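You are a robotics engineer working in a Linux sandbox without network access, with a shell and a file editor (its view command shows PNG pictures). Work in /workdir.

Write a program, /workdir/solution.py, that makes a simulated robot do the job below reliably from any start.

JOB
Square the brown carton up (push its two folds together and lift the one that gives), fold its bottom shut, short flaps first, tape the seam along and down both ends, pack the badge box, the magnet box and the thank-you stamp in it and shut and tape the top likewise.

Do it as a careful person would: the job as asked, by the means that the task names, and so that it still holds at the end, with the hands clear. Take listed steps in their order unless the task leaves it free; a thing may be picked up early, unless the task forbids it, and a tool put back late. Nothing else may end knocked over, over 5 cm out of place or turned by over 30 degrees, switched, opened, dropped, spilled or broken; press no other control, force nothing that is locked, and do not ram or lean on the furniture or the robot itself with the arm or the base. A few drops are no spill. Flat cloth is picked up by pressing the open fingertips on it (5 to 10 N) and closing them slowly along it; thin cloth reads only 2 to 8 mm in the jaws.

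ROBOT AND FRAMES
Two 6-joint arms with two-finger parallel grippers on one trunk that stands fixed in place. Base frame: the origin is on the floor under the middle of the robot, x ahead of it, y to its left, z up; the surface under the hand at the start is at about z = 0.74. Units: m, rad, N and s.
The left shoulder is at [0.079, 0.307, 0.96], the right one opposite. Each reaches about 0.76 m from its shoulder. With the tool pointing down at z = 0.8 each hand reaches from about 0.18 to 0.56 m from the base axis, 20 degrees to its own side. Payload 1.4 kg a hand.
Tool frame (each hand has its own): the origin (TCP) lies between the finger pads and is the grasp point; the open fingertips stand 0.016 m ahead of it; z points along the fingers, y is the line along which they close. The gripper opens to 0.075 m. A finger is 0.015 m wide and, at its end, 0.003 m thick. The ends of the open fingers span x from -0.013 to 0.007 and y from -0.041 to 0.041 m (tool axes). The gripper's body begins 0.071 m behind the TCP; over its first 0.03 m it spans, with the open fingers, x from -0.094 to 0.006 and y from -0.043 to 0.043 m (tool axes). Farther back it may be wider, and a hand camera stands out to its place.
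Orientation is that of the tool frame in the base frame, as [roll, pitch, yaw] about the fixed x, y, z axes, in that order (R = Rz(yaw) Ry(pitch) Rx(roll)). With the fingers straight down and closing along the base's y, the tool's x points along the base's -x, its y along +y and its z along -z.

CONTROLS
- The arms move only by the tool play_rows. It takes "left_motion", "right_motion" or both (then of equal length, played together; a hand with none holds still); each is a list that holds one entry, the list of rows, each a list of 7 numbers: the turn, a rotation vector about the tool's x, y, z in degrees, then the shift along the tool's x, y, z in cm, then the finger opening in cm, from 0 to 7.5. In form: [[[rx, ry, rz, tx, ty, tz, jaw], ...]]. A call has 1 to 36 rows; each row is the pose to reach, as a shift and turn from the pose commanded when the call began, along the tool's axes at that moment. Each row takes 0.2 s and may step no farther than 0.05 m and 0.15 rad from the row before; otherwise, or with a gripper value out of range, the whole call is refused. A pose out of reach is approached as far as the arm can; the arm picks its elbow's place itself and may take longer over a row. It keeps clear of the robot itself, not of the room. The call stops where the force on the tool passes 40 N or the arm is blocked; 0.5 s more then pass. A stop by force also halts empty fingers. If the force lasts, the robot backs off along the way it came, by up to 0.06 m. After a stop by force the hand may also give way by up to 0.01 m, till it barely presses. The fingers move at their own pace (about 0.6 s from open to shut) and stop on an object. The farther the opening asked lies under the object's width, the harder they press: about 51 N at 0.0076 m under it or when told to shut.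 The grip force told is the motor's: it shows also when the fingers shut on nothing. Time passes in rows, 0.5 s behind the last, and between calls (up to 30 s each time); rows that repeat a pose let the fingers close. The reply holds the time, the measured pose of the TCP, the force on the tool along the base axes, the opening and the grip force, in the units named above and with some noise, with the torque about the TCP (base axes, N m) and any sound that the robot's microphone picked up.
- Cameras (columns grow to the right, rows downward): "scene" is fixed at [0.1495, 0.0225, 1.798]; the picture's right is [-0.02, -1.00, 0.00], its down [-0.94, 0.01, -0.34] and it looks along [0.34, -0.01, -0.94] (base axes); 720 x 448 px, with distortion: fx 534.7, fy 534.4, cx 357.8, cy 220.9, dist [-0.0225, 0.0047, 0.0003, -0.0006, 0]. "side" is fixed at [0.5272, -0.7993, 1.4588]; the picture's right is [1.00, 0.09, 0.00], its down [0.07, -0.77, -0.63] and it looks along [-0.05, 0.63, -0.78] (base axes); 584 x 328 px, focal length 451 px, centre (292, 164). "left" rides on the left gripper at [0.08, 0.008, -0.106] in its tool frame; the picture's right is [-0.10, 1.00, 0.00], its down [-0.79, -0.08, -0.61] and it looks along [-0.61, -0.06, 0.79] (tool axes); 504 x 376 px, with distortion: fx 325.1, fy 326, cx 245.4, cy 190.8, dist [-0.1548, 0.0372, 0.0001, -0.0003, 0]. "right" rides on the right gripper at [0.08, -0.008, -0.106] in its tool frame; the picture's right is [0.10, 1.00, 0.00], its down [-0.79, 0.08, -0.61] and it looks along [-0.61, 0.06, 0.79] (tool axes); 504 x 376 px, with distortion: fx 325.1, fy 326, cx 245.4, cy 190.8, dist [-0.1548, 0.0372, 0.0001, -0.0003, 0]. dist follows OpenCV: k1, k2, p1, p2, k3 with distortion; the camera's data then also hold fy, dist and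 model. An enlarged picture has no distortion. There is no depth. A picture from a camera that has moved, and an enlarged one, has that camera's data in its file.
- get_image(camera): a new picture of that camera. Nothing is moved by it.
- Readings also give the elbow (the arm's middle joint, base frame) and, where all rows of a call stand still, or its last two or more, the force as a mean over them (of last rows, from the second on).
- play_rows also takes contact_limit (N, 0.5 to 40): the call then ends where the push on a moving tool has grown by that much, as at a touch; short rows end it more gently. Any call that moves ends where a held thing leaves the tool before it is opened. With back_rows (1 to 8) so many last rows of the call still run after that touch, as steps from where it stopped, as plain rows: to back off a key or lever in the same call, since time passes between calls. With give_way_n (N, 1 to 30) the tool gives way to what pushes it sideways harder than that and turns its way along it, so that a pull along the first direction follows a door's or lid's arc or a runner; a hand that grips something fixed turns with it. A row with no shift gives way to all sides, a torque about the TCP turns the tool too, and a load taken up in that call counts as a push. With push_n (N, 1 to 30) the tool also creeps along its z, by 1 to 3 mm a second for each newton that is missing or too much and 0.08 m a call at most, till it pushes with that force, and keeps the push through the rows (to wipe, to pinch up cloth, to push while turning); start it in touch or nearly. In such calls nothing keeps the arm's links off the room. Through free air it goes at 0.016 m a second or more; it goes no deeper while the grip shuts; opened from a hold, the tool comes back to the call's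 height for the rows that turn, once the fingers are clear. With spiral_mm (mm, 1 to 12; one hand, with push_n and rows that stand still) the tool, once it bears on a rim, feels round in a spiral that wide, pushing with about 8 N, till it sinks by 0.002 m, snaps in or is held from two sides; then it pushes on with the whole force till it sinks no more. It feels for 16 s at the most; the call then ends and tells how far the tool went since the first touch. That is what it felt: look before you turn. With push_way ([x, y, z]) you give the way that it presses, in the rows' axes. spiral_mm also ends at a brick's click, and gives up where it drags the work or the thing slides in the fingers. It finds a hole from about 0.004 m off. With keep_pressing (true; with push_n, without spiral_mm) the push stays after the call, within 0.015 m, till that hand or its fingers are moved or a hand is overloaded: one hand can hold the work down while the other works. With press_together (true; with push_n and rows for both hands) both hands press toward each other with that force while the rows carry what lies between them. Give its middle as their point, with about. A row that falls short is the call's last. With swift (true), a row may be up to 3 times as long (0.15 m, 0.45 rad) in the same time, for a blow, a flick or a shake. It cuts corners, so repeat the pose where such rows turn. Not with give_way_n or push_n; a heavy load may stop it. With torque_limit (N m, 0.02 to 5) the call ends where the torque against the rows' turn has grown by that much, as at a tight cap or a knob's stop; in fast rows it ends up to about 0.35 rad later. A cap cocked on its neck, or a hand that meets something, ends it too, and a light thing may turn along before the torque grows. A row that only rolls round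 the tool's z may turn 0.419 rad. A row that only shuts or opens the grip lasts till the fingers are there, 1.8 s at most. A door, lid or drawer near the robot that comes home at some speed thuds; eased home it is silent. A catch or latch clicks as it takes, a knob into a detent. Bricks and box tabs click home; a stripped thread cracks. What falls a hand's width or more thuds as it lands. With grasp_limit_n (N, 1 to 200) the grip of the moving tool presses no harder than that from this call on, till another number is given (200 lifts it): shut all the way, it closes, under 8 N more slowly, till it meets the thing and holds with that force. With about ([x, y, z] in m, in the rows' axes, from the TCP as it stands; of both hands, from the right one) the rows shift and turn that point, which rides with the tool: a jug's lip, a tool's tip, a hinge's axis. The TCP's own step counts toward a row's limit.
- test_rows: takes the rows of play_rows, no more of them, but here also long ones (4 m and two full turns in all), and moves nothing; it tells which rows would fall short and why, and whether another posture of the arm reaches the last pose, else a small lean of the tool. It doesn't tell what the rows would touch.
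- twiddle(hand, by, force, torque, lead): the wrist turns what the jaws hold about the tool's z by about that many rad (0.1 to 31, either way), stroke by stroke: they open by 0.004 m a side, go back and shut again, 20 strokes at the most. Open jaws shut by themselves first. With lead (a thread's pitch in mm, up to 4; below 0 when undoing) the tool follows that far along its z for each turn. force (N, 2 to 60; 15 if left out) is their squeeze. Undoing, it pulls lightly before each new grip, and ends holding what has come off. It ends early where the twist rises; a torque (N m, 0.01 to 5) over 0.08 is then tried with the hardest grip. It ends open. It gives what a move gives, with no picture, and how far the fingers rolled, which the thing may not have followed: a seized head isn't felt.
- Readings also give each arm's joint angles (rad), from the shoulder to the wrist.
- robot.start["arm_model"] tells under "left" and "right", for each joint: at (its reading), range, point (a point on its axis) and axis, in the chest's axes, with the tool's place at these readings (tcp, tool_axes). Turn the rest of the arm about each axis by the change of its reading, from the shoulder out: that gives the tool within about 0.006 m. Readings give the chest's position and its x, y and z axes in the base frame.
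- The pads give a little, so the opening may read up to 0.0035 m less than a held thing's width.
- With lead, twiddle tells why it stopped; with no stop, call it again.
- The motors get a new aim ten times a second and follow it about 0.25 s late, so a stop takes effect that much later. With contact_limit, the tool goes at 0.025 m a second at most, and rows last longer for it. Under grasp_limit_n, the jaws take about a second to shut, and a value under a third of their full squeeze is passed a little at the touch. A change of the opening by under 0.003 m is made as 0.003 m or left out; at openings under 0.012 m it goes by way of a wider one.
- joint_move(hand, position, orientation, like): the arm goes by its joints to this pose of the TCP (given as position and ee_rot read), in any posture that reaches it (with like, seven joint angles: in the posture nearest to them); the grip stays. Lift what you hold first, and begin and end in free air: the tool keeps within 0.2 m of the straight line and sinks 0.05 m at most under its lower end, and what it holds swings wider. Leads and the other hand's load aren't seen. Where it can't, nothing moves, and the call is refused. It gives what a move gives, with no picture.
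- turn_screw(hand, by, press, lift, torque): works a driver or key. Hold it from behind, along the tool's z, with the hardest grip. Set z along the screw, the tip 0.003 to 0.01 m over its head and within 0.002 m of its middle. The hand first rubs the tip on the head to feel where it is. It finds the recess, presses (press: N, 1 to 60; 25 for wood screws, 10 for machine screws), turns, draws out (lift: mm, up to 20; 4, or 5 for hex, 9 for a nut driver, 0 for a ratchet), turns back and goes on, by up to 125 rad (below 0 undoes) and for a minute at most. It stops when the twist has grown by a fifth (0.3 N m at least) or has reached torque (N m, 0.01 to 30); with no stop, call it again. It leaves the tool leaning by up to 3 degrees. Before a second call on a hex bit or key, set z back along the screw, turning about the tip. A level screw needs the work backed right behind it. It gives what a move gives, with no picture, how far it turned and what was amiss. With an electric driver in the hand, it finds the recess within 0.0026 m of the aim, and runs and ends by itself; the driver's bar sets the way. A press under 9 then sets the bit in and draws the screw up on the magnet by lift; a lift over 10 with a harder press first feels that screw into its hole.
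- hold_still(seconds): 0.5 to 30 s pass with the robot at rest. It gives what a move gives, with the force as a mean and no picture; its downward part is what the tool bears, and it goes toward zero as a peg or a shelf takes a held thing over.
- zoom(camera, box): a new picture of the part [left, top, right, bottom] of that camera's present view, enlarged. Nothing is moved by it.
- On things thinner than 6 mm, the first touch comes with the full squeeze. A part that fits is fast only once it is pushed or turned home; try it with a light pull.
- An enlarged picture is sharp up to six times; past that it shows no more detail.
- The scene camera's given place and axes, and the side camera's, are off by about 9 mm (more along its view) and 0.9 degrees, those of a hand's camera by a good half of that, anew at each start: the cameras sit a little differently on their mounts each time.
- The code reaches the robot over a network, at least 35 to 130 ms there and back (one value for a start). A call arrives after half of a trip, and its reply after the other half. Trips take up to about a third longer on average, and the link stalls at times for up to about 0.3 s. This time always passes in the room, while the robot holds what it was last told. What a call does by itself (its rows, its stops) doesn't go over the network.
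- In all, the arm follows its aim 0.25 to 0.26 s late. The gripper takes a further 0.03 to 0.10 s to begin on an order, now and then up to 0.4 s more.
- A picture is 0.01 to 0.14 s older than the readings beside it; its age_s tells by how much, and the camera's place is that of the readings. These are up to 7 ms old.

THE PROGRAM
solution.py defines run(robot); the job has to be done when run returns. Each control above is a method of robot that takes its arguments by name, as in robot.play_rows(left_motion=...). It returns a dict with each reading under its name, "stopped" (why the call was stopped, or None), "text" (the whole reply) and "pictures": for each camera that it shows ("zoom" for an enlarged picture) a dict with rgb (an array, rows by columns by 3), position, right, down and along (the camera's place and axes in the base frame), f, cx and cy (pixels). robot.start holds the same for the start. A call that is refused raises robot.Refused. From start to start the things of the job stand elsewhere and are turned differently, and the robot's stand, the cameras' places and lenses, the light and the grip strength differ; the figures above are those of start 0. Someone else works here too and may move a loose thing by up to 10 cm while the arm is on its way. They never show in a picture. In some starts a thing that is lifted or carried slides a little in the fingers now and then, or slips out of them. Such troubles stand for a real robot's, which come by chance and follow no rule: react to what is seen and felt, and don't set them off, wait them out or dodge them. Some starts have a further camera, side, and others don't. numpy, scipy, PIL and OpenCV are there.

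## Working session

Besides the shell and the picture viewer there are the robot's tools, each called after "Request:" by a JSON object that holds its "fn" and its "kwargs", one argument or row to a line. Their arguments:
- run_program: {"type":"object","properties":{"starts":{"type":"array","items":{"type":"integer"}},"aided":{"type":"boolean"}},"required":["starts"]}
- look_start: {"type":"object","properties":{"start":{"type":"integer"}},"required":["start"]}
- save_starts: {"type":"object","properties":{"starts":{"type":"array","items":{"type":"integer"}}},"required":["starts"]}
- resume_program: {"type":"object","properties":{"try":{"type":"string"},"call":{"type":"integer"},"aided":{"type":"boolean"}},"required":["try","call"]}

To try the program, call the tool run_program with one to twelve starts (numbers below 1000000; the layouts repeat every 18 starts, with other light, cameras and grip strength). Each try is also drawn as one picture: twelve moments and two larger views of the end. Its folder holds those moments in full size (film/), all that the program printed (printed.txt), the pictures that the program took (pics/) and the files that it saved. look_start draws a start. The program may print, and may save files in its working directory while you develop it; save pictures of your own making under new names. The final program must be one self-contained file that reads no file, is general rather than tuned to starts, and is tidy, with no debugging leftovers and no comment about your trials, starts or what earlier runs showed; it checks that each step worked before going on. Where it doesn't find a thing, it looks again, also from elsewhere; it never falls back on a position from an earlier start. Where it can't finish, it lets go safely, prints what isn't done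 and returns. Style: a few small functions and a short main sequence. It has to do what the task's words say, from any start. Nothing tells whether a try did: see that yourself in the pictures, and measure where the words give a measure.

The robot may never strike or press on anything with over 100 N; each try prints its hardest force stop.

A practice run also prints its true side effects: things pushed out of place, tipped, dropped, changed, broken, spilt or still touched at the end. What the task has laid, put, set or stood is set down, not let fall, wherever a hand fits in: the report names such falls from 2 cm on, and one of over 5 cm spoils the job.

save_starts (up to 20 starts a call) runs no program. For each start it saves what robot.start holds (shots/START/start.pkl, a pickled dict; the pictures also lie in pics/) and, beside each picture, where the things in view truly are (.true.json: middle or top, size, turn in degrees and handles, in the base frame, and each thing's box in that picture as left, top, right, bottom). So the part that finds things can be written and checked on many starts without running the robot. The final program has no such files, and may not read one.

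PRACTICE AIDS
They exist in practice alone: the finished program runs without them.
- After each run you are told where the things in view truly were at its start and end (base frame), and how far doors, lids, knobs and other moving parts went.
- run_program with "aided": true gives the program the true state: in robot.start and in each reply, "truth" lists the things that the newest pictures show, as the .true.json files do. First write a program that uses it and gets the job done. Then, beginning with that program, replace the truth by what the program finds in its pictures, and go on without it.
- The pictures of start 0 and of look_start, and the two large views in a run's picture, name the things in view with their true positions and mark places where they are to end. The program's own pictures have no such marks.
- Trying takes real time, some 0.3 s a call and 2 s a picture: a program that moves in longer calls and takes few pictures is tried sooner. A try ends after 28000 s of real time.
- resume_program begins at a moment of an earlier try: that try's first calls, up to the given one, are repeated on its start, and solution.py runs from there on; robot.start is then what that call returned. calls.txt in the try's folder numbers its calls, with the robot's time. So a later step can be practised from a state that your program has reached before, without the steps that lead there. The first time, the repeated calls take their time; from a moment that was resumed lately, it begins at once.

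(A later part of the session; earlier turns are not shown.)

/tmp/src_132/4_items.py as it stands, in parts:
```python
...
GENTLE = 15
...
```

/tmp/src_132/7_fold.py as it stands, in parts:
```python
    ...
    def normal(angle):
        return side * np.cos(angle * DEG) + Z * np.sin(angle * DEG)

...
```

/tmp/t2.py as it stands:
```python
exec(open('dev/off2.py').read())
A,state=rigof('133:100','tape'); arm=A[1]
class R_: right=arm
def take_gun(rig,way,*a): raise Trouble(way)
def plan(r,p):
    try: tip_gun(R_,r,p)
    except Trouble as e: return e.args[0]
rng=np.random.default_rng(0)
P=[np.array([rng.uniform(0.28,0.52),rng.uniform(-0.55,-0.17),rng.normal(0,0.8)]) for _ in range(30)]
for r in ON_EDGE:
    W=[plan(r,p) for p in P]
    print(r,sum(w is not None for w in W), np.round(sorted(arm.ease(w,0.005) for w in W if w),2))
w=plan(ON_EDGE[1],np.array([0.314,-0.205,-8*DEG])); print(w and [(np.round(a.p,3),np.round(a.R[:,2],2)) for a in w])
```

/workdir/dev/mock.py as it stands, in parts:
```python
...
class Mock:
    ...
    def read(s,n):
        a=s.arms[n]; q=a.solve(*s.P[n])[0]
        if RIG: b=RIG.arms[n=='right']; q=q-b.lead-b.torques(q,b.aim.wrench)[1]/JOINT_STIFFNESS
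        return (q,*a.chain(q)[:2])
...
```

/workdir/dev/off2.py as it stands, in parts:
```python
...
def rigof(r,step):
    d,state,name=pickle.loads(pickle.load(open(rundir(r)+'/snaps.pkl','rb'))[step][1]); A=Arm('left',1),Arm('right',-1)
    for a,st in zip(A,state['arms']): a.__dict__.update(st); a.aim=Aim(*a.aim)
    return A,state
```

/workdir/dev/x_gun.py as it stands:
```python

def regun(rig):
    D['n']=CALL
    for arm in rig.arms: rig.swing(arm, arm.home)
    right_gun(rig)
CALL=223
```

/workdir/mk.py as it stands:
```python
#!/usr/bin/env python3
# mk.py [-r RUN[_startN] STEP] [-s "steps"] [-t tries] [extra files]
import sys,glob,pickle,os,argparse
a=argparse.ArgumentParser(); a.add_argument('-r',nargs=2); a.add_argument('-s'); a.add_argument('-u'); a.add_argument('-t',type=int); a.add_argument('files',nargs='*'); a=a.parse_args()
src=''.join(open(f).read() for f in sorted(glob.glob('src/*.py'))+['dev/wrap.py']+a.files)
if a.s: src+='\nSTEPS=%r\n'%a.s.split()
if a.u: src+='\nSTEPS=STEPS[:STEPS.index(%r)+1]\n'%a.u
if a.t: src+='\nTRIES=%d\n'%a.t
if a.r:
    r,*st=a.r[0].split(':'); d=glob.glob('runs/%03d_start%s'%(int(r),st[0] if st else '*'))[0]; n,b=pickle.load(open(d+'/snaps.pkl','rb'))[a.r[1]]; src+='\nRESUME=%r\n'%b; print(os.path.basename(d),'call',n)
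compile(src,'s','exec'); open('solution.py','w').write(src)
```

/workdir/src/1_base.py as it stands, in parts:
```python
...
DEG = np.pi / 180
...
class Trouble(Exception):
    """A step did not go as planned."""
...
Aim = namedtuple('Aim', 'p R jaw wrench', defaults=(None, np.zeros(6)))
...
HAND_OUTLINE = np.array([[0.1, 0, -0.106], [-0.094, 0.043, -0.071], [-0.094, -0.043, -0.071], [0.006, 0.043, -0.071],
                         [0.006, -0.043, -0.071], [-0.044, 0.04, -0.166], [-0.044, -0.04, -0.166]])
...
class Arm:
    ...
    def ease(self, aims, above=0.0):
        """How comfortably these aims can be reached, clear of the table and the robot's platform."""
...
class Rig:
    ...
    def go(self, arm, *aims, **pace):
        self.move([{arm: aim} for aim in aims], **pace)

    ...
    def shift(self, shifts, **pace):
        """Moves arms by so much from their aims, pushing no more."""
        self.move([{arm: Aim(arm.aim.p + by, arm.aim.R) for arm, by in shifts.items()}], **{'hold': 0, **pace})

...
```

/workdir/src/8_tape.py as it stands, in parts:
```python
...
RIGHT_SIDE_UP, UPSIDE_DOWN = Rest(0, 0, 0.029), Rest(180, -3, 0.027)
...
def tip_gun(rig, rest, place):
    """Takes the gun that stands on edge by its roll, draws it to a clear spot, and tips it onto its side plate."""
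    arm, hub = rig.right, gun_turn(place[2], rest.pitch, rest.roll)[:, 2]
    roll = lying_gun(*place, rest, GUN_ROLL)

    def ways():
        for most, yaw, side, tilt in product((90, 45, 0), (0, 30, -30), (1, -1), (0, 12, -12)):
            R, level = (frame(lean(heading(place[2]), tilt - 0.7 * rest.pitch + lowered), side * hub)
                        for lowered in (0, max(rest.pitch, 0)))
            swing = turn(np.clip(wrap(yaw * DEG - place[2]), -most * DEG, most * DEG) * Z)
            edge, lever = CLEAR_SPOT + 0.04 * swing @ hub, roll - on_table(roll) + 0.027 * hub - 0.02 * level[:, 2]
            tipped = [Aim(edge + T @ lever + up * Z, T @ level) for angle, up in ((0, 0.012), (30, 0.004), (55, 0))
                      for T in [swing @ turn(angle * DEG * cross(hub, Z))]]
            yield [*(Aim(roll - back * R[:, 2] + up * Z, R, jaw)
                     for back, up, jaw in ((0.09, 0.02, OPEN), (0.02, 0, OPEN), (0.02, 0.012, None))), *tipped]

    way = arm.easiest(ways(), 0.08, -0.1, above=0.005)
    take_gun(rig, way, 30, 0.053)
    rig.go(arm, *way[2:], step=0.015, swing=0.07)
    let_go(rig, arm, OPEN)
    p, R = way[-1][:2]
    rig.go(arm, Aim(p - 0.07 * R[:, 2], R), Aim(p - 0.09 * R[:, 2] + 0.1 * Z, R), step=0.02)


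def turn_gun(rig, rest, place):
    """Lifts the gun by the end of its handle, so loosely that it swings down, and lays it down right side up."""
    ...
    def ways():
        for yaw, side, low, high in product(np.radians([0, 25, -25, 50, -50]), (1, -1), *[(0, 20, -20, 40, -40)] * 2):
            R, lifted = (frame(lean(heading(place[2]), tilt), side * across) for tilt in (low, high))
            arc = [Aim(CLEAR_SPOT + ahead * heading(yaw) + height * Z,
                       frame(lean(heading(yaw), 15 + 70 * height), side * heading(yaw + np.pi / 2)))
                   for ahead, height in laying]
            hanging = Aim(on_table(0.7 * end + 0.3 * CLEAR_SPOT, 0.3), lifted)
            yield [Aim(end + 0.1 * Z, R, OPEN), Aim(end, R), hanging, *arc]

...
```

```bash
cd /workdir; sed -i 's/(0, 30, -30), (1, -1), (0, 12, -12)):/(0, 30, -30), (1, -1), (0, 12, -12, 24, 36)):/' src/8_tape.py; python3 /tmp/t2.py | cut -c1-200; grep -h "fallen" runs/11[0-3]_start46/log.txt | cut -c1-200; for r in 111 112; do grep -n "fallen\|TROUBLE\|^== " runs/${r}_start46/log.txt | cut -c1-120; done; cat runs/139_start100/log.txt | grep -v "pic \|views_around" | cut -c1-150
```

```text
Rest(roll=90, pitch=-6, height=0.047) 30 [0.26 0.28 0.31 0.32 0.33 0.34 0.35 0.36 0.36 0.36 0.38 0.39 0.4  0.4  0.44 0.44 0.47 0.48 0.5  0.51 0.51 0.52 0.52 0.52 0.52 0.54 0.54 0.54 0.54 0.54]
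Rest(roll=-90, pitch=-21, height=0.049) 30 [0.03 0.18 0.19 0.22 0.25 0.29 0.33 0.33 0.33 0.33 0.33 0.33 0.33 0.33 0.33 0.33 0.33 0.33 0.33 0.33 0.33 0.33 0.33 0.33 0.33 0.33 0.33 0.33 0.33 0.33]
Rest(roll=-90, pitch=48, height=0.087) 27 [-0.06  0.04  0.11  0.11  0.13  0.13  0.14  0.15  0.15  0.16  0.19  0.24  0.25  0.29  0.29  0.29  0.31  0.31  0.31  0.32  0.32  0.34  0.34  0.34  0.34  0.34  
[(array([ 0.308, -0.204,  0.894]), array([ 0.44, -0.06, -0.89])), (array([ 0.339, -0.209,  0.812]), array([ 0.44, -0.06, -0.89])), (array([ 0.339, -0.209,  0.824]), array([ 0.44, -0.06, -0.89])), (arr
  fallen 180 [ 228.888 -437.289   84.124] {0: 1.27, 90: 1.06, -90: 1.02, 180: 1.63} {'name': 'teal tape gun', 'centre': [0.235, -0.44, 0.767], 'size': [0.307, 0.125, 0.058], 'yaw': 85.0, 'tilt': 176, 
  fallen -90 [ 433.381 -586.451  116.776] {0: 1.04, 90: 1.8, -90: 1.84, 180: 1.12} {'name': 'teal tape gun', 'centre': [0.423, -0.543, 0.827], 'size': [0.307, 0.125, 0.058], 'yaw': -66.0, 'tilt': 90, 
  fallen 90 [ 431.429 -582.406  116.564] {0: 0.96, 90: 1.78, -90: 1.78, 180: 1.12} {'name': 'teal tape gun', 'centre': [0.423, -0.543, 0.827], 'size': [0.307, 0.125, 0.058], 'yaw': -66.0, 'tilt': 90, 
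  fallen (180, -3) [ 228.278 -437.38    84.189] [1.9  1.61 2.5  1.54 1.49] {'name': 'teal tape gun', 'centre': [0.231, -0.441, 0.767], 'size': [0.307, 0.125, 0.058], 'yaw': 85.0, 'tilt': 176, 'foot_to
  fallen (-90, 48) [ 385.061 -542.075  -73.554] [1.05 2.03 2.   2.08 2.89] {'name': 'teal tape gun', 'centre': [0.395, -0.548, 0.827], 'size': [0.307, 0.125, 0.058], 'yaw': -74.0, 'tilt': 90, 'foot_to
  fallen (-90, 48) [ 385.031 -542.266  -73.558] [0.98 2.   1.54 1.7  2.86] {'name': 'teal tape gun', 'centre': [0.395, -0.548, 0.827], 'size': [0.307, 0.125, 0.058], 'yaw': -74.0, 'tilt': 90, 'foot_to
  fallen (180, -3) [ 228.278 -437.38    84.189] [1.91 1.61 2.5  1.54 1.49] {'name': 'teal tape gun', 'centre': [0.228, -0.441, 0.768], 'size': [0.307, 0.125, 0.058], 'yaw': 85.0, 'tilt': 174, 'foot_to
  fallen (180, -3) [ 228.278 -437.38    84.189] [1.83 2.5  1.61 1.54 1.49] {'name': 'teal tape gun', 'centre': [0.231, -0.441, 0.767], 'size': [0.307, 0.125, 0.058], 'yaw': 85.0, 'tilt': 176, 'foot_to
  fallen (180, -3) [ 223.622 -439.204   85.887] [1.83 2.47 1.6  1.53 1.5 ] {'name': 'teal tape gun', 'centre': [0.232, -0.441, 0.767], 'size': [0.307, 0.125, 0.058], 'yaw': 87.0, 'tilt': 176, 'foot_to
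  fallen (0, 0) [ 448.628 -505.916   -4.718] [3.08 2.26 2.3  2.38 1.86] {'name': 'teal tape gun', 'centre': [0.453, -0.506, 0.769], 'size': [0.307, 0.125, 0.058], 'yaw': -6.0, 'tilt': 0, 'foot_top_z':
  fallen (0, 0) [ 448.738 -505.839   -4.699] [3.08 2.26 2.31 2.4  1.84] {'name': 'teal tape gun', 'centre': [0.453, -0.506, 0.769], 'size': [0.307, 0.125, 0.058], 'yaw': -6.0, 'tilt': 0, 'foot_top_z':
  fallen (0, 0) [ 404.484 -391.746   14.157] [3.15 2.33 2.46 2.58 2.06] {'name': 'teal tape gun', 'centre': [0.41, -0.393, 0.769], 'size': [0.307, 0.125, 0.058], 'yaw': 14.0, 'tilt': 0, 'foot_top_z': 
  fallen (-90, -21) [ 484.236 -314.955 -170.846] [1.95 2.03 2.1  2.65 1.04] {'name': 'teal tape gun', 'centre': [0.5, -0.311, 0.79], 'size': [0.307, 0.125, 0.058], 'yaw': -171.0, 'tilt': 90, 'foot_top
  fallen (0, 0) [ 470.503 -189.576 -182.527] [2.25 1.89 1.73 0.98 1.3 ] {'name': 'teal tape gun', 'centre': [0.486, -0.185, 0.769], 'size': [0.307, 0.125, 0.058], 'yaw': 176.0, 'tilt': 0, 'foot_top_z'
  fallen (0, 0) [ 393.105 -451.4     49.74 ] [3.07 2.27 2.29 2.49 2.24] {'name': 'teal tape gun', 'centre': [0.405, -0.454, 0.769], 'size': [0.307, 0.125, 0.058], 'yaw': 49.0, 'tilt': 0, 'foot_top_z':
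  fallen (0, 0) [ 393.136 -451.723   49.66 ] [3.09 2.28 2.28 2.48 2.25] {'name': 'teal tape gun', 'centre': [0.405, -0.454, 0.769], 'size': [0.307, 0.125, 0.058], 'yaw': 49.0, 'tilt': 0, 'foot_top_z':
  fallen (180, -3) [ 299.064 -235.568   48.707] [1.81 2.46 1.83 1.62 0.86] {'name': 'teal tape gun', 'centre': [0.299, -0.234, 0.767], 'size': [0.307, 0.125, 0.058], 'yaw': 48.0, 'tilt': 175, 'foot_to
1:== rg #203 311s C[358 -37 866] el-90 az17 W87 B99/99/45/45 T0/0/1/1
13:  fallen (180, -3) [ 228.278 -437.38    84.189] [1.9  1.61 2.5  1.54 1.49] {'name': 'teal tape gun', 'centre': [0.231
37:  fallen (-90, 48) [ 385.061 -542.075  -73.554] [1.05 2.03 2.   2.08 2.89] {'name': 'teal tape gun', 'centre': [0.395
38:  TROUBLE rg the tape gun is out of reach
54:  fallen (-90, 48) [ 385.031 -542.266  -73.558] [0.98 2.   1.54 1.7  2.86] {'name': 'teal tape gun', 'centre': [0.395
55:  TROUBLE rg the tape gun is out of reach
60:== FAILED rg
1:== rg #203 311s C[358 -37 866] el-90 az17 W87 B99/99/45/45 T0/0/1/1
13:  fallen (180, -3) [ 228.278 -437.38    84.189] [1.91 1.61 2.5  1.54 1.49] {'name': 'teal tape gun', 'centre': [0.228
23:  TROUBLE rg stopped in row 6 (right hand): the arm was blocked (forearm on something outside); the commanded pose is
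38:  TROUBLE rg stopped in row 19 (right hand): the held thing left the tool; the commanded pose is now the measured one
46:== FAILED rg
== regun #183 280s C[355 -36 866] el-90 az17 W87 B98/98/45/45 T0/0/2/1
#224 338s regun C[355 -35 866] el-90 az17 W87 B98/98/52/53 T0/0/0/1
#225 339s regun C[355 -35 866] el-90 az17 W87 B98/98/52/53 T0/0/0/1
#245 361s rest C[355 -35 866] el-90 az17 W87 B98/98/52/53 T0/0/0/1
  fallen (-90, -21) [ 314.448 -205.386   -8.342] [2.48 2.99 3.57 3.8  2.43] {'name': 'teal tape gun', 'centre': [0.315, -0.198, 0.801], 'size': [0.307
#246 379s take_gun |r[306 -208 876] e[-9 -2 -4]4d F[1 0 2] g75 C[355 -35 866] el-90 az17 W87 B98/98/52/53 T0/0/0/1
#247 380s take_gun |r[323 -204 882] e[7 2 2]3d F[2 0 0] g75 C[355 -35 866] el-90 az17 W87 B98/98/52/53 T0/0/0/1
#248 381s take_gun |r[315 -207 880] e[0 -2 0]0d F[1 1 0] g75 C[355 -35 866] el-90 az17 W87 B98/98/52/53 T0/0/0/1
#249 383s take_gun |r[342 -212 794] e[-4 -2 -4]1d F[0 -1 3] g75 C[355 -35 866] el-90 az17 W87 B98/98/52/53 T0/0/0/1
#250 386s take_gun |r[344 -211 794] e[-3 -1 -3]1d F[-2 0 4] g59 C[355 -35 866] el-90 az17 W87 B98/98/52/53 T0/0/0/1
#251 392s tip_gun |r[375 -473 793] e[-3 -1 -2]1d F[-2 2 0] g58 C[355 -35 866] el-90 az17 W87 B98/98/52/53 T0/0/0/1
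#252 395s let_go |r[376 -473 793] e[-3 -2 -1]1d F[0 1 -1] g75 C[355 -35 866] el-90 az17 W87 B98/98/52/53 T0/0/0/1
#253 398s tip_gun |r[386 -617 886] e[46 -76 -53]27d F[2 -3 0] g75 q[-59 61 40 87 40 -60] dq[0 1 -1 -27 0 0] sent[-60 58 40 88 41 -61] C[355 -35 866] e
#254 401s rest C[355 -35 866] el-90 az17 W87 B98/98/52/53 T0/0/0/1
#274 422s rest C[355 -35 866] el-90 az17 W87 B98/98/52/53 T0/0/0/1
  fallen (0, 0) [ 326.729 -508.998  -21.2  ] [4.54 2.85 2.69 2.71 2.02] {'name': 'teal tape gun', 'centre': [0.337, -0.51, 0.769], 'size': [0.307, 0.1
== end #274 422s C[355 -35 866] el-90 az17 W87 B98/98/52/53 T0/0/0/1
```

```bash
cd /workdir; python3 - <<'E'
def sub(path,a,b):
    s=open(path).read(); assert s.count(a)==1,(path,a,s.count(a)); open(path,'w').write(s.replace(a,b))
sub('src/8_tape.py',"""    p, R = way[-1][:2]
    rig.go(arm, Aim(p - 0.07 * R[:, 2], R), Aim(p - 0.09 * R[:, 2] + 0.1 * Z, R), step=0.02)
""","""    rig.shift({arm: -0.09 * arm.aim.R[:, 2]}, step=0.02)
""")
E
sed -n 34,42p runs/111_start46/log.txt | cut -c1-130; grep -l "fallen (-90, -21) \[ 484" runs/*/log.txt;  grep -l "fallen (90" runs/*/log.txt; f=$(grep -l "fallen (-90, -21) \[ 484" runs/*/log.txt | head -1); grep -B14 "fallen (-90, -21) \[ 484" $f | cut -c1-100 | head -4; grep "^==" $f | cut -c1-50
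```

```text
#235 pic scene views_around
#236 pic right views_around
#237 408s rest C[358 -37 866] el-90 az17 W87 B99/99/45/45 T0/0/1/1
  fallen (-90, 48) [ 385.061 -542.075  -73.554] [1.05 2.03 2.   2.08 2.89] {'name': 'teal tape gun', 'centre': [0.395, -0.548, 0.8
  TROUBLE rg the tape gun is out of reach
#238 410s let_go C[358 -37 866] el-90 az17 W87 B99/99/45/45 T0/0/1/1
#239 411s let_go C[358 -37 866] el-90 az17 W87 B99/99/45/45 T0/0/1/1
#240 412s back_off C[358 -37 866] el-90 az17 W87 B99/99/45/45 T0/0/1/1
#241 413s back_off C[358 -37 866] el-90 az17 W87 B99/99/45/45 T0/0/1/1
runs/113_start46/log.txt
runs/133_start100/log.txt
#308 557s drop |r[376 -306 1131] e[42 -24 -20]22d F[-1 2 -1] g75 q[-34 8 82 86 28 27] dq[0 0 1 -22 -
#309 560s rest C[358 -37 866] el-90 az17 W87 B99/99/45/45 T0/0/1/1
== rg1 #309 560s C[358 -37 866] el-90 az17 W87 B99/99/45/45 T0/0/1/1
#310 pic scene views_around
== rg #203 311s C[358 -37 866] el-90 az17 W87 B99/
== drop1 #254 459s C[358 -37 866] el-90 az17 W87 B
== rg1 #309 560s C[358 -37 866] el-90 az17 W87 B99
== drop2 #354 668s C[354 -28 866] el-90 az14 W87 B
== FAILED drop2
```

```bash
cd /workdir; sed -i 's/^CALL=.*/CALL=237/' dev/x_gun.py; ./mk.py -r 111:46 rg -s "regun" -t 1 dev/x_gun.py
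```

```text
111_start46 call 203
```

Request:
{"fn": "resume_program", "kwargs": {
  "try": "111_start46",
  "call": 237,
  "aided": true
}}

```text
start 46: the program ran to its end; ended at 491 s after 65 calls; force stops 0; side effects: none; picture: runs/140_start46/film.png
truly, at the start (base frame, m): brown carton middle [0.362, 0.053, 0.742], turned -65.0 degrees; badge box middle [0.246, 0.251, 0.755], turned 80.0 degrees; brown carton inside top [0.321, 0.034, 0.818], turned -65.0 degrees; magnet box middle [0.365, 0.293, 0.757], turned 99.0 degrees; thank-you stamp middle [0.577, 0.172, 0.752], turned -45.0 degrees; brown carton front bottom flap middle [0.281, 0.016, 0.742], turned to 0.0 degrees (shut 90.0, open 0.0); brown carton left bottom flap middle [0.27, 0.049, 0.748], turned to 0.0 degrees (shut 90.0, open 0.0); brown carton back bottom flap middle [0.345, -0.12, 0.751], turned to 0.0 degrees (shut 90.0, open 0.0); brown carton left wall middle [0.347, 0.085, 0.748], turned to 2.0 degrees (shut 90.0, open 0.0); brown carton back wall middle [0.425, -0.083, 0.751], turned to 178.0 degrees (shut 90.0, open 0.0); brown carton right bottom flap middle [0.363, -0.15, 0.744], turned to -0.0 degrees (shut 90.0, open 0.0); brown carton left top flap middle [0.424, 0.121, 0.748], turned to 0.0 degrees (shut 90.0, open 0.0); brown carton front top flap middle [0.442, 0.091, 0.742], turned to 0.0 degrees (shut 90.0, open 0.0); brown carton back top flap middle [0.506, -0.045, 0.751], turned to 0.0 degrees (shut 90.0, open 0.0); teal tape gun middle [0.409, -0.388, 0.769], turned 14.0 degrees
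truly, at the end (base frame, m): brown carton middle [0.35, 0.041, 0.866], turned -163.0 degrees; badge box middle [0.413, 0.326, 0.755], turned 0.0 degrees; brown carton inside top [0.373, -0.032, 0.911], turned -163.0 degrees; magnet box middle [0.307, 0.326, 0.757], turned 180.0 degrees; thank-you stamp middle [0.508, 0.327, 0.752], turned 0.0 degrees; teal tape gun middle [0.401, -0.405, 0.769], turned -149.0 degrees; brown carton back bottom flap middle [0.381, -0.082, 0.944], turned to 45.3 degrees (shut 90.0, open 0.0); brown carton back wall middle [0.389, -0.108, 0.866], turned to 92.6 degrees (shut 90.0, open 0.0); brown carton right bottom flap middle [0.299, -0.056, 0.907], turned to 98.6 degrees (shut 90.0, open 0.0); brown carton right wall middle [0.263, -0.066, 0.866], turned to 87.4 degrees (shut 90.0, open 0.0); brown carton front bottom flap middle [0.358, 0.015, 0.944], turned to 44.8 degrees (shut 90.0, open 0.0); brown carton back top flap middle [0.389, -0.107, 0.778], turned to 0.6 degrees (shut 90.0, open 0.0); brown carton right top flap middle [0.263, -0.066, 0.782], turned to -0.0 degrees (shut 90.0, open 0.0); brown carton left bottom flap middle [0.44, -0.01, 0.907], turned to 99.1 degrees (shut 90.0, open 0.0)
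truly, parts that move: brown carton front bottom flap turns from 90 (shut) to 0 (open) degrees: 0 at the start, -1.4 to 90.4 on the way, 44.8 at the end; brown carton left bottom flap turns from 90 (shut) to 0 (open) degrees: 0 at the start, 0 to 168.4 on the way, 99.1 at the end; brown carton back bottom flap turns from 90 (shut) to 0 (open) degrees: 0 at the start, -20.7 to 90.5 on the way, 45.3 at the end; brown carton left wall turns from 90 (shut) to 0 (open) degrees: 2 at the start, 2 to 135 on the way, 87.4 at the end; brown carton back wall turns from 90 (shut) to 0 (open) degrees: 178 at the start, 45 to 178 on the way, 92.6 at the end; brown carton right bottom flap turns from 90 (shut) to 0 (open) degrees: -0 at the start, -0 to 167.7 on the way, 98.6 at the end; brown carton left top flap turns from 90 (shut) to 0 (open) degrees: 0 at the start, 0 to 0 on the way, 0 at the end; brown carton front top flap turns from 90 (shut) to 0 (open) degrees: 0 at the start, -0.4 to 3.7 on the way, 1.2 at the end
regun: stopped in row 12 (right hand): the held thing left the tool; the commanded pose is now the measured one
```

```bash
cd /workdir; cat runs/140_start46/log.txt | grep -v "pic \|views_around" | cut -c1-170;  sed -i 's/^CALL=.*/CALL=309/' dev/x_gun.py; ./mk.py -r 113:46 rg1 -s "regun" -t 1 dev/x_gun.py
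```

```text
== regun #203 311s C[358 -37 866] el-90 az17 W87 B99/99/45/45 T0/0/1/1
#238 366s regun C[358 -37 866] el-90 az17 W87 B99/99/45/45 T0/0/1/1
#239 368s regun C[358 -37 866] el-90 az17 W87 B99/99/45/45 T0/0/1/1
#259 389s rest C[358 -37 866] el-90 az17 W87 B99/99/45/45 T0/0/1/1
  fallen (-90, -21) [ 313.32  -334.846 -166.523] [2.53 2.83 3.38 4.5  1.69] {'name': 'teal tape gun', 'centre': [0.328, -0.332, 0.789], 'size': [0.307, 0.125, 0.058], 'ya
#260 409s take_gun |r[296 -335 883] e[-2 4 -2]1d F[1 0 0] g74 C[358 -37 866] el-90 az17 W87 B99/99/45/45 T0/0/1/1
#261 410s take_gun |r[298 -339 885] e[1 0 0]0d F[-1 -1 -1] g74 C[358 -37 866] el-90 az17 W87 B99/99/45/45 T0/0/1/1
#262 412s take_gun |r[279 -343 796] e[-2 0 -1]1d F[1 1 1] g74 C[358 -37 866] el-90 az17 W87 B99/99/45/45 T0/0/1/1
#263 414s take_gun |r[279 -343 795] e[-2 0 -2]1d F[2 0 4] g58 C[358 -37 866] el-90 az17 W87 B99/99/45/45 T0/0/1/1
#264 421s tip_gun |r[379 -484 791] e[-8 0 -4]2d F[0 0 2] g58 C[358 -37 866] el-90 az17 W87 B99/99/45/45 T0/0/1/1
#265 423s let_go |r[379 -484 791] e[-8 0 -4]2d F[1 0 0] g75 C[358 -37 866] el-90 az17 W87 B99/99/45/45 T0/0/1/1
#266 424s tip_gun |r[342 -426 847] e[3 1 2]1d F[2 0 -2] g75 C[358 -37 866] el-90 az17 W87 B99/99/45/45 T0/0/1/1
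#267 427s rest C[358 -37 866] el-90 az17 W87 B99/99/45/45 T0/0/1/1
#287 448s rest C[358 -37 866] el-90 az17 W87 B99/99/45/45 T0/0/1/1
  fallen (0, 0) [ 377.415 -423.67  -146.946] [4.75 3.47 3.89 3.11 2.46] {'name': 'teal tape gun', 'centre': [0.392, -0.418, 0.769], 'size': [0.307, 0.125, 0.058], 'yaw': 
#288 468s take_gun |r[459 -349 849] e[-1 0 -4]0d F[-4 1 -2] g75 C[358 -37 866] el-90 az17 W87 B99/99/45/45 T0/0/1/1
#289 469s take_gun |r[462 -351 854] e[1 -1 1]0d F[-2 0 -1] g75 C[358 -37 866] el-90 az17 W87 B99/99/45/45 T0/0/1/1
#290 470s take_gun |r[459 -348 853] e[-1 2 0]0d F[3 0 0] g75 C[358 -37 866] el-90 az17 W87 B99/99/45/45 T0/0/1/1
#291 473s take_gun |r[460 -347 753] e[-1 2 0]0d F[0 0 1] g75 C[358 -37 866] el-90 az17 W87 B99/99/45/45 T0/0/1/1
#292 478s take_gun |r[459 -346 752] e[-1 3 -1]0d F[1 0 4] g22 C[358 -37 866] el-90 az17 W87 B99/99/45/45 T0/0/1/1
#293 481s turn_gun |r[449 -375 956] e[9 11 -69]4d F[0 1 -2] g0 q[-12 22 78 64 80 -42] dq[4 0 15 -14 5 3] sent[-16 20 61 78 74 -45] C[358 -37 866] el-90 az17 W87 B99/99/45
#294 482s turn_gun |r[449 -375 955] e[9 12 -70]5d F[-1 0 0] g0 q[-12 22 78 64 80 -42] dq[4 0 15 -14 5 3] sent[-16 20 61 78 74 -45] C[358 -37 866] el-90 az17 W87 B99/99/45
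#295 482s turn_gun |r[450 -375 956] e[0 0 1]0d F[0 -1 0] g0 C[358 -37 866] el-90 az17 W87 B99/99/45/45 T0/0/1/1
  TROUBLE regun stopped in row 12 (right hand): the held thing left the tool; the commanded pose is now the measured one
#296 484s let_go |r[450 -375 956] e[0 0 1]0d F[0 0 -2] g0 C[358 -37 866] el-90 az17 W87 B99/99/45/45 T0/0/1/1
#297 485s let_go |r[451 -375 957] e[1 0 2]0d F[1 0 -1] g10 C[358 -37 866] el-90 az17 W87 B99/99/45/45 T0/0/1/1
#298 486s withdraw |r[451 -374 958] e[0 1 0]0d F[0 0 0] g10 C[358 -37 866] el-90 az17 W87 B99/99/45/45 T0/0/1/1
#299 488s withdraw |r[444 -378 997] e[-1 0 0]0d F[-3 2 -2] g10 C[358 -37 866] el-90 az17 W87 B99/99/45/45 T0/0/1/1
#300 489s withdraw |r[444 -378 997] e[-2 0 0]0d F[-3 2 -2] g10 C[358 -37 866] el-90 az17 W87 B99/99/45/45 T0/0/1/1
#301 490s back_off |r[444 -378 997] e[-2 0 0]0d F[-3 2 -2] g10 C[358 -37 866] el-90 az17 W87 B99/99/45/45 T0/0/1/1
#302 491s back_off C[358 -37 866] el-90 az17 W87 B99/99/45/45 T0/0/1/1
== FAILED regun
113_start46 call 309
```

Request:
{"fn": "resume_program", "kwargs": {
  "try": "113_start46",
  "call": 309,
  "aided": true
}}

```text
start 46: the program ran to its end; ended at 581 s after 34 calls; force stops 0; side effects: none; picture: runs/141_start46/film.png
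truly, at the start (base frame, m): brown carton middle [0.362, 0.053, 0.742], turned -65.0 degrees; badge box middle [0.246, 0.251, 0.755], turned 80.0 degrees; brown carton inside top [0.321, 0.034, 0.818], turned -65.0 degrees; magnet box middle [0.365, 0.293, 0.757], turned 99.0 degrees; thank-you stamp middle [0.577, 0.172, 0.752], turned -45.0 degrees; brown carton front bottom flap middle [0.281, 0.016, 0.742], turned to 0.0 degrees (shut 90.0, open 0.0); brown carton left bottom flap middle [0.27, 0.049, 0.748], turned to 0.0 degrees (shut 90.0, open 0.0); brown carton back bottom flap middle [0.345, -0.12, 0.751], turned to 0.0 degrees (shut 90.0, open 0.0); brown carton left wall middle [0.347, 0.085, 0.748], turned to 2.0 degrees (shut 90.0, open 0.0); brown carton back wall middle [0.425, -0.083, 0.751], turned to 178.0 degrees (shut 90.0, open 0.0); brown carton right bottom flap middle [0.363, -0.15, 0.744], turned to -0.0 degrees (shut 90.0, open 0.0); brown carton left top flap middle [0.424, 0.121, 0.748], turned to 0.0 degrees (shut 90.0, open 0.0); brown carton front top flap middle [0.442, 0.091, 0.742], turned to 0.0 degrees (shut 90.0, open 0.0); brown carton back top flap middle [0.506, -0.045, 0.751], turned to 0.0 degrees (shut 90.0, open 0.0); teal tape gun middle [0.409, -0.388, 0.769], turned 14.0 degrees
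truly, at the end (base frame, m): brown carton middle [0.35, 0.041, 0.866], turned -163.0 degrees; badge box middle [0.413, 0.326, 0.755], turned 0.0 degrees; brown carton inside top [0.373, -0.032, 0.911], turned -163.0 degrees; magnet box middle [0.307, 0.326, 0.757], turned 180.0 degrees; thank-you stamp middle [0.508, 0.327, 0.752], turned 0.0 degrees; teal tape gun middle [0.318, -0.32, 0.767], turned 1.0 degrees; brown carton back bottom flap middle [0.381, -0.082, 0.944], turned to 45.3 degrees (shut 90.0, open 0.0); brown carton back wall middle [0.389, -0.108, 0.866], turned to 92.6 degrees (shut 90.0, open 0.0); brown carton right bottom flap middle [0.299, -0.056, 0.907], turned to 98.6 degrees (shut 90.0, open 0.0); brown carton right wall middle [0.263, -0.066, 0.866], turned to 87.4 degrees (shut 90.0, open 0.0); brown carton front bottom flap middle [0.358, 0.015, 0.944], turned to 44.8 degrees (shut 90.0, open 0.0); brown carton back top flap middle [0.389, -0.107, 0.778], turned to 0.6 degrees (shut 90.0, open 0.0); brown carton right top flap middle [0.263, -0.066, 0.782], turned to -0.0 degrees (shut 90.0, open 0.0); brown carton left bottom flap middle [0.44, -0.01, 0.907], turned to 99.1 degrees (shut 90.0, open 0.0)
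truly, parts that move: brown carton front bottom flap turns from 90 (shut) to 0 (open) degrees: 0 at the start, -1.4 to 90.4 on the way, 44.8 at the end; brown carton left bottom flap turns from 90 (shut) to 0 (open) degrees: 0 at the start, 0 to 168.4 on the way, 99.1 at the end; brown carton back bottom flap turns from 90 (shut) to 0 (open) degrees: 0 at the start, -20.7 to 90.5 on the way, 45.3 at the end; brown carton left wall turns from 90 (shut) to 0 (open) degrees: 2 at the start, 2 to 135 on the way, 87.4 at the end; brown carton back wall turns from 90 (shut) to 0 (open) degrees: 178 at the start, 45 to 178 on the way, 92.6 at the end; brown carton right bottom flap turns from 90 (shut) to 0 (open) degrees: -0 at the start, -0 to 167.7 on the way, 98.6 at the end; brown carton left top flap turns from 90 (shut) to 0 (open) degrees: 0 at the start, 0 to 0 on the way, 0 at the end; brown carton front top flap turns from 90 (shut) to 0 (open) degrees: 0 at the start, -0.4 to 3.7 on the way, 1.2 at the end
regun: the tape gun is not in the fingers
```

```bash
cd /workdir; cat runs/141_start46/log.txt | grep -v "pic \|views_around" | cut -c1-170
```

```text
== regun #309 560s C[358 -37 866] el-90 az17 W87 B99/99/45/45 T0/0/1/1
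#310 521s regun C[358 -37 866] el-90 az17 W87 B99/99/45/45 T0/0/1/1
#311 523s regun C[358 -37 866] el-90 az17 W87 B99/99/45/45 T0/0/1/1
#331 544s rest C[358 -37 866] el-90 az17 W87 B99/99/45/45 T0/0/1/1
  fallen (180, -3) [ 307.578 -326.695   -0.012] [2.77 3.95 2.5  2.33 1.18] {'name': 'teal tape gun', 'centre': [0.317, -0.323, 0.767], 'size': [0.307, 0.125, 0.058], 'yaw
#332 564s take_gun |r[189 -308 847] e[-3 2 0]1d F[0 0 0] g75 C[358 -37 866] el-90 az17 W87 B99/99/45/45 T0/0/1/1
#333 565s take_gun |r[194 -311 844] e[2 -1 -2]1d F[2 -1 0] g75 C[358 -37 866] el-90 az17 W87 B99/99/45/45 T0/0/1/1
#334 566s take_gun |r[191 -309 846] e[-1 0 0]0d F[2 0 -2] g75 C[358 -37 866] el-90 az17 W87 B99/99/45/45 T0/0/1/1
#335 568s take_gun |r[186 -311 755] e[-6 -1 9]2d F[-1 1 17] g75 C[358 -37 866] el-90 az17 W87 B99/99/45/45 T0/0/1/1
#336 572s take_gun |r[186 -317 754] e[-6 -7 8]3d F[-2 -1 19] g53 C[358 -37 866] el-90 az17 W87 B99/99/45/45 T0/0/1/1
  TROUBLE regun the tape gun is not in the fingers
#337 573s let_go |r[186 -317 754] e[-6 -7 8]3d F[-2 -2 19] g53 C[358 -37 866] el-90 az17 W87 B99/99/45/45 T0/0/1/1
#338 574s let_go |r[186 -315 754] e[-5 -5 8]3d F[-2 0 18] g63 C[358 -37 866] el-90 az17 W87 B99/99/45/45 T0/0/1/1
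#339 576s withdraw |r[185 -316 757] e[-1 -1 3]1d F[3 0 0] g63 C[358 -37 866] el-90 az17 W87 B99/99/45/45 T0/0/1/1
#340 577s withdraw |r[194 -316 794] e[0 -1 1]1d F[1 -1 -2] g63 C[358 -37 866] el-90 az17 W87 B99/99/45/45 T0/0/1/1
#341 579s withdraw |r[213 -317 973] e[18 -3 -10]5d F[0 0 -2] g63 C[358 -37 866] el-90 az17 W87 B99/99/45/45 T0/0/1/1
#342 580s back_off |r[213 -317 974] e[18 -3 -9]5d F[-1 0 -2] g63 C[358 -37 866] el-90 az17 W87 B99/99/45/45 T0/0/1/1
#343 581s back_off C[358 -37 866] el-90 az17 W87 B99/99/45/45 T0/0/1/1
== FAILED regun
```

```bash
cd /workdir; cat > /tmp/t3.py <<'E'
exec(open('dev/off2.py').read())
A,state=rigof('113:46','rg1'); arm=A[1]
class R_: right=arm
def take_gun(rig,way,*a): raise Trouble(way)
def plan(r,p):
    try: turn_gun(R_,r,p)
    except Trouble as e: return e.args[0]
for r,p in ((UPSIDE_DOWN,np.array([0.3076,-0.3267,0])),(RIGHT_SIDE_UP,np.array([0.377,-0.4237,-147*DEG]))):
    w=plan(r,p); a=w[1]; print(a.p,a.R.T,[round(arm.ease([x],0.005),2) for x in w]); print(a.p+HAND_OUTLINE@a.R.T)
print(GENTLE)
E
python3 /tmp/t3.py; ls runs/141_start46/film; grep -n "GENTLE" src/*.py | cut -c1-170
```

```text
[ 0.198 -0.31   0.761] [[-0.94   0.     0.342]
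 [ 0.     1.    -0.   ]
 [-0.342 -0.    -0.94 ]] [np.float64(0.47), np.float64(0.15), np.float64(0.26), np.float64(0.25), np.float64(0.23), np.float64(0.36), np.float64(0.35), np.float64(0.58), np.float64(0.53)]
[[ 0.14  -0.31   0.895]
 [ 0.31  -0.267  0.796]
 [ 0.31  -0.353  0.796]
 [ 0.216 -0.267  0.83 ]
 [ 0.216 -0.353  0.83 ]
 [ 0.296 -0.27   0.902]
 [ 0.296 -0.35   0.902]]
[ 0.46  -0.35   0.769] [[-0.839 -0.545  0.   ]
 [-0.545  0.839  0.   ]
 [-0.    -0.    -1.   ]] [np.float64(0.47), np.float64(0.76), np.float64(0.17), np.float64(0.25), np.float64(0.23), np.float64(0.36), np.float64(0.35), np.float64(0.58), np.float64(0.53)]
[[ 0.376 -0.404  0.875]
 [ 0.515 -0.262  0.84 ]
 [ 0.562 -0.334  0.84 ]
 [ 0.432 -0.317  0.84 ]
 [ 0.478 -0.389  0.84 ]
 [ 0.475 -0.292  0.935]
 [ 0.519 -0.359  0.935]]
15
00_0s.png
01_32s.png
02_68s.png
03_90s.png
04_136s.png
05_189s.png
06_269s.png
07_374s.png
08_520s.png
09_529s.png
10_538s.png
11_581s.png
src/4_items.py:4:GENTLE = 15
src/4_items.py:81:    rig.grip([arm], 0, rows=5, grasp_limit_n=GENTLE)
src/8_tape.py:112:    take_gun(rig, way, GENTLE, 0.026)
```

```bash
cd /workdir; python3 - <<'E'
def sub(path,a,b):
    s=open(path).read(); assert s.count(a)==1,(path,a,s.count(a)); open(path,'w').write(s.replace(a,b))
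sub('src/8_tape.py',"        for yaw, side, low, high in product(np.radians([0, 25, -25, 50, -50]), (1, -1), *[(0, 20, -20, 40, -40)] * 2):\n",
"        for yaw, side, low, high in product(np.radians([0, 25, -25, 50, -50]), (1, -1), (0, 20, -12, 40),\n                                            (0, 20, -20, 40, -40)):\n")
E
cat > /tmp/t3.py <<'E'
exec(open('dev/off2.py').read())
A,state=rigof('113:46','rg1'); arm=A[1]
class R_: right=arm
def take_gun(rig,way,*a): raise Trouble(way)
def plan(r,p):
    try: turn_gun(R_,r,p)
    except Trouble as e: return e.args[0]
w=plan(UPSIDE_DOWN,np.array([0.3076,-0.3267,0])); print(w and (w[1].R[:,2],[float(round(arm.ease([x],0.005),2)) for x in w]))
rng=np.random.default_rng(0)
P=[np.array([rng.uniform(0.28,0.52),rng.uniform(-0.55,-0.17),rng.normal(0,1.2)]) for _ in range(40)]
for p in P:
    w=plan(UPSIDE_DOWN,p)
    if w is None: print('none',p*[1,1,1/DEG])
E
python3 /tmp/t3.py; ./mk.py -r 113:46 rg1 -s "regun" -t 3 dev/x_gun.py
```

```text
(array([-0.208, -0.   , -0.978]), [0.5, 0.08, 0.26, 0.25, 0.23, 0.36, 0.35, 0.58, 0.53])
none [  0.494  -0.464 134.777]
none [ 0.503 -0.535 42.698]
none [ 0.503 -0.525 97.7  ]
113_start46 call 309
```

Request:
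{"fn": "resume_program", "kwargs": {
  "try": "113_start46",
  "call": 309,
  "aided": true
}}

```text
start 46: the program ran to its end; ended at 660 s after 95 calls; force stops 0; side effects: none; picture: runs/142_start46/film.png
truly, at the start (base frame, m): brown carton middle [0.362, 0.053, 0.742], turned -65.0 degrees; badge box middle [0.246, 0.251, 0.755], turned 80.0 degrees; brown carton inside top [0.321, 0.034, 0.818], turned -65.0 degrees; magnet box middle [0.365, 0.293, 0.757], turned 99.0 degrees; thank-you stamp middle [0.577, 0.172, 0.752], turned -45.0 degrees; brown carton front bottom flap middle [0.281, 0.016, 0.742], turned to 0.0 degrees (shut 90.0, open 0.0); brown carton left bottom flap middle [0.27, 0.049, 0.748], turned to 0.0 degrees (shut 90.0, open 0.0); brown carton back bottom flap middle [0.345, -0.12, 0.751], turned to 0.0 degrees (shut 90.0, open 0.0); brown carton left wall middle [0.347, 0.085, 0.748], turned to 2.0 degrees (shut 90.0, open 0.0); brown carton back wall middle [0.425, -0.083, 0.751], turned to 178.0 degrees (shut 90.0, open 0.0); brown carton right bottom flap middle [0.363, -0.15, 0.744], turned to -0.0 degrees (shut 90.0, open 0.0); brown carton left top flap middle [0.424, 0.121, 0.748], turned to 0.0 degrees (shut 90.0, open 0.0); brown carton front top flap middle [0.442, 0.091, 0.742], turned to 0.0 degrees (shut 90.0, open 0.0); brown carton back top flap middle [0.506, -0.045, 0.751], turned to 0.0 degrees (shut 90.0, open 0.0); teal tape gun middle [0.409, -0.388, 0.769], turned 14.0 degrees
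truly, at the end (base frame, m): brown carton middle [0.35, 0.041, 0.866], turned -163.0 degrees; badge box middle [0.413, 0.326, 0.755], turned 0.0 degrees; brown carton inside top [0.373, -0.032, 0.911], turned -163.0 degrees; magnet box middle [0.307, 0.326, 0.757], turned 180.0 degrees; thank-you stamp middle [0.508, 0.327, 0.752], turned 0.0 degrees; teal tape gun middle [0.317, -0.323, 0.767], turned 2.0 degrees; brown carton back bottom flap middle [0.381, -0.082, 0.944], turned to 45.3 degrees (shut 90.0, open 0.0); brown carton back wall middle [0.389, -0.108, 0.866], turned to 92.6 degrees (shut 90.0, open 0.0); brown carton right bottom flap middle [0.299, -0.056, 0.907], turned to 98.6 degrees (shut 90.0, open 0.0); brown carton right wall middle [0.263, -0.066, 0.866], turned to 87.4 degrees (shut 90.0, open 0.0); brown carton front bottom flap middle [0.358, 0.015, 0.944], turned to 44.8 degrees (shut 90.0, open 0.0); brown carton back top flap middle [0.389, -0.107, 0.778], turned to 0.6 degrees (shut 90.0, open 0.0); brown carton right top flap middle [0.263, -0.066, 0.782], turned to -0.0 degrees (shut 90.0, open 0.0); brown carton left bottom flap middle [0.44, -0.01, 0.907], turned to 99.1 degrees (shut 90.0, open 0.0)
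truly, parts that move: brown carton front bottom flap turns from 90 (shut) to 0 (open) degrees: 0 at the start, -1.4 to 90.4 on the way, 44.8 at the end; brown carton left bottom flap turns from 90 (shut) to 0 (open) degrees: 0 at the start, 0 to 168.4 on the way, 99.1 at the end; brown carton back bottom flap turns from 90 (shut) to 0 (open) degrees: 0 at the start, -20.7 to 90.5 on the way, 45.3 at the end; brown carton left wall turns from 90 (shut) to 0 (open) degrees: 2 at the start, 2 to 135 on the way, 87.4 at the end; brown carton back wall turns from 90 (shut) to 0 (open) degrees: 178 at the start, 45 to 178 on the way, 92.6 at the end; brown carton right bottom flap turns from 90 (shut) to 0 (open) degrees: -0 at the start, -0 to 167.7 on the way, 98.6 at the end; brown carton left top flap turns from 90 (shut) to 0 (open) degrees: 0 at the start, 0 to 0 on the way, 0 at the end; brown carton front top flap turns from 90 (shut) to 0 (open) degrees: 0 at the start, -0.4 to 3.7 on the way, 1.2 at the end
regun: right hand out of reach, approached as far as the arm can
regun: right hand out of reach, approached as far as the arm can
regun: right hand out of reach, approached as far as the arm can
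```

```bash
cd /workdir; cat runs/142_start46/log.txt | grep -v "pic \|views_around" | cut -c1-150
```

```text
== regun #309 560s C[358 -37 866] el-90 az17 W87 B99/99/45/45 T0/0/1/1
#310 521s regun C[358 -37 866] el-90 az17 W87 B99/99/45/45 T0/0/1/1
#311 523s regun C[358 -37 866] el-90 az17 W87 B99/99/45/45 T0/0/1/1
#331 544s rest C[358 -37 866] el-90 az17 W87 B99/99/45/45 T0/0/1/1
  fallen (180, -3) [ 307.599 -326.742   -0.03 ] [2.78 3.93 2.46 2.3  1.27] {'name': 'teal tape gun', 'centre': [0.317, -0.323, 0.767], 'size': [0.307,
#332 557s take_gun |r[190 -308 846] e[-4 2 1]2d F[-1 0 0] g75 C[358 -37 866] el-90 az17 W87 B99/99/45/45 T0/0/1/1
#333 558s take_gun |r[198 -311 844] e[4 -1 -1]1d F[2 -1 0] g75 C[358 -37 866] el-90 az17 W87 B99/99/45/45 T0/0/1/1
#334 559s take_gun |r[197 -311 845] e[2 -1 -1]1d F[2 0 0] g75 C[358 -37 866] el-90 az17 W87 B99/99/45/45 T0/0/1/1 right hand out of reach, approached 
#335 560s take_gun |r[197 -311 844] e[0 0 0]0d F[0 0 1] g75 C[358 -37 866] el-90 az17 W87 B99/99/45/45 T0/0/1/1
  TROUBLE regun right hand out of reach, approached as far as the arm can
#336 561s let_go |r[197 -311 844] e[0 0 0]0d F[0 0 0] g75 C[358 -37 866] el-90 az17 W87 B99/99/45/45 T0/0/1/1
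#337 562s let_go |r[197 -311 844] e[0 0 0]0d F[0 -1 0] g75 C[358 -37 866] el-90 az17 W87 B99/99/45/45 T0/0/1/1
#338 563s withdraw |r[197 -311 844] e[0 0 -1]0d F[-1 1 1] g75 C[358 -37 866] el-90 az17 W87 B99/99/45/45 T0/0/1/1
#339 565s withdraw |r[198 -311 883] e[-3 0 -1]0d F[0 1 -2] g75 C[358 -37 866] el-90 az17 W87 B99/99/45/45 T0/0/1/1
#340 566s withdraw |r[201 -311 984] e[1 -1 0]1d F[0 -1 -2] g75 C[358 -37 866] el-90 az17 W87 B99/99/45/45 T0/0/1/1
#341 567s back_off |r[200 -311 984] e[0 -1 0]0d F[0 0 -2] g75 C[358 -37 866] el-90 az17 W87 B99/99/45/45 T0/0/1/1
#342 568s back_off C[358 -37 866] el-90 az17 W87 B99/99/45/45 T0/0/1/1
#310 569s regun C[358 -37 866] el-90 az17 W87 B99/99/45/45 T0/0/1/1
#311 570s regun C[358 -37 866] el-90 az17 W87 B99/99/45/45 T0/0/1/1
#331 591s rest C[358 -37 866] el-90 az17 W87 B99/99/45/45 T0/0/1/1
  fallen (180, -3) [ 307.518 -326.52     0.019] [2.76 3.96 2.47 2.32 1.19] {'name': 'teal tape gun', 'centre': [0.317, -0.323, 0.767], 'size': [0.307,
#332 605s take_gun |r[191 -310 849] e[-3 0 3]1d F[0 0 0] g75 C[358 -37 866] el-90 az17 W87 B99/99/45/45 T0/0/1/1 right hand out of reach, approached a
#333 606s take_gun |r[194 -310 848] e[3 0 -1]1d F[0 0 0] g75 C[358 -37 866] el-90 az17 W87 B99/99/45/45 T0/0/1/1
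  TROUBLE regun right hand out of reach, approached as far as the arm can
#334 607s let_go |r[194 -310 848] e[3 0 -1]1d F[0 0 0] g75 C[358 -37 866] el-90 az17 W87 B99/99/45/45 T0/0/1/1
#335 608s let_go |r[194 -310 848] e[3 0 -1]1d F[1 0 0] g75 C[358 -37 866] el-90 az17 W87 B99/99/45/45 T0/0/1/1
#336 610s withdraw |r[195 -311 848] e[1 -1 0]1d F[0 0 0] g75 C[358 -37 866] el-90 az17 W87 B99/99/45/45 T0/0/1/1
#337 611s withdraw |r[196 -311 887] e[-2 -1 0]1d F[1 0 0] g75 C[358 -37 866] el-90 az17 W87 B99/99/45/45 T0/0/1/1
#338 612s withdraw |r[199 -311 983] e[1 -1 -1]1d F[1 0 -2] g75 C[358 -37 866] el-90 az17 W87 B99/99/45/45 T0/0/1/1
#339 613s back_off |r[198 -311 983] e[-1 -1 0]1d F[-1 0 -1] g75 C[358 -37 866] el-90 az17 W87 B99/99/45/45 T0/0/1/1
#340 614s back_off C[358 -37 866] el-90 az17 W87 B99/99/45/45 T0/0/1/1
#310 615s regun C[358 -37 866] el-90 az17 W87 B99/99/45/45 T0/0/1/1
#311 616s regun C[358 -37 866] el-90 az17 W87 B99/99/45/45 T0/0/1/1
#331 637s rest C[358 -37 866] el-90 az17 W87 B99/99/45/45 T0/0/1/1
  fallen (180, -3) [ 307.414 -326.538    0.109] [2.76 3.94 2.46 2.31 1.1 ] {'name': 'teal tape gun', 'centre': [0.317, -0.323, 0.767], 'size': [0.307,
#332 651s take_gun |r[191 -310 846] e[-3 0 1]1d F[0 0 1] g75 C[358 -37 866] el-90 az17 W87 B99/99/45/45 T0/0/1/1 right hand out of reach, approached a
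#333 652s take_gun |r[195 -310 845] e[3 0 -1]1d F[-1 0 0] g75 C[358 -37 866] el-90 az17 W87 B99/99/45/45 T0/0/1/1
  TROUBLE regun right hand out of reach, approached as far as the arm can
#334 653s let_go |r[195 -310 845] e[3 0 -1]1d F[-1 0 0] g75 C[358 -37 866] el-90 az17 W87 B99/99/45/45 T0/0/1/1
#335 654s let_go |r[194 -310 845] e[3 0 -1]1d F[0 0 0] g75 C[358 -37 866] el-90 az17 W87 B99/99/45/45 T0/0/1/1
#336 655s withdraw |r[195 -311 845] e[1 -1 0]0d F[0 1 0] g75 C[358 -37 866] el-90 az17 W87 B99/99/45/45 T0/0/1/1
#337 657s withdraw |r[198 -311 885] e[-1 -1 1]0d F[0 0 -2] g75 C[358 -37 866] el-90 az17 W87 B99/99/45/45 T0/0/1/1
#338 658s withdraw |r[202 -312 983] e[3 -1 -1]1d F[0 0 -2] g75 C[358 -37 866] el-90 az17 W87 B99/99/45/45 T0/0/1/1
#339 659s back_off |r[202 -312 983] e[3 -1 -1]1d F[0 1 -1] g75 C[358 -37 866] el-90 az17 W87 B99/99/45/45 T0/0/1/1
#340 660s back_off C[358 -37 866] el-90 az17 W87 B99/99/45/45 T0/0/1/1
== FAILED regun
```

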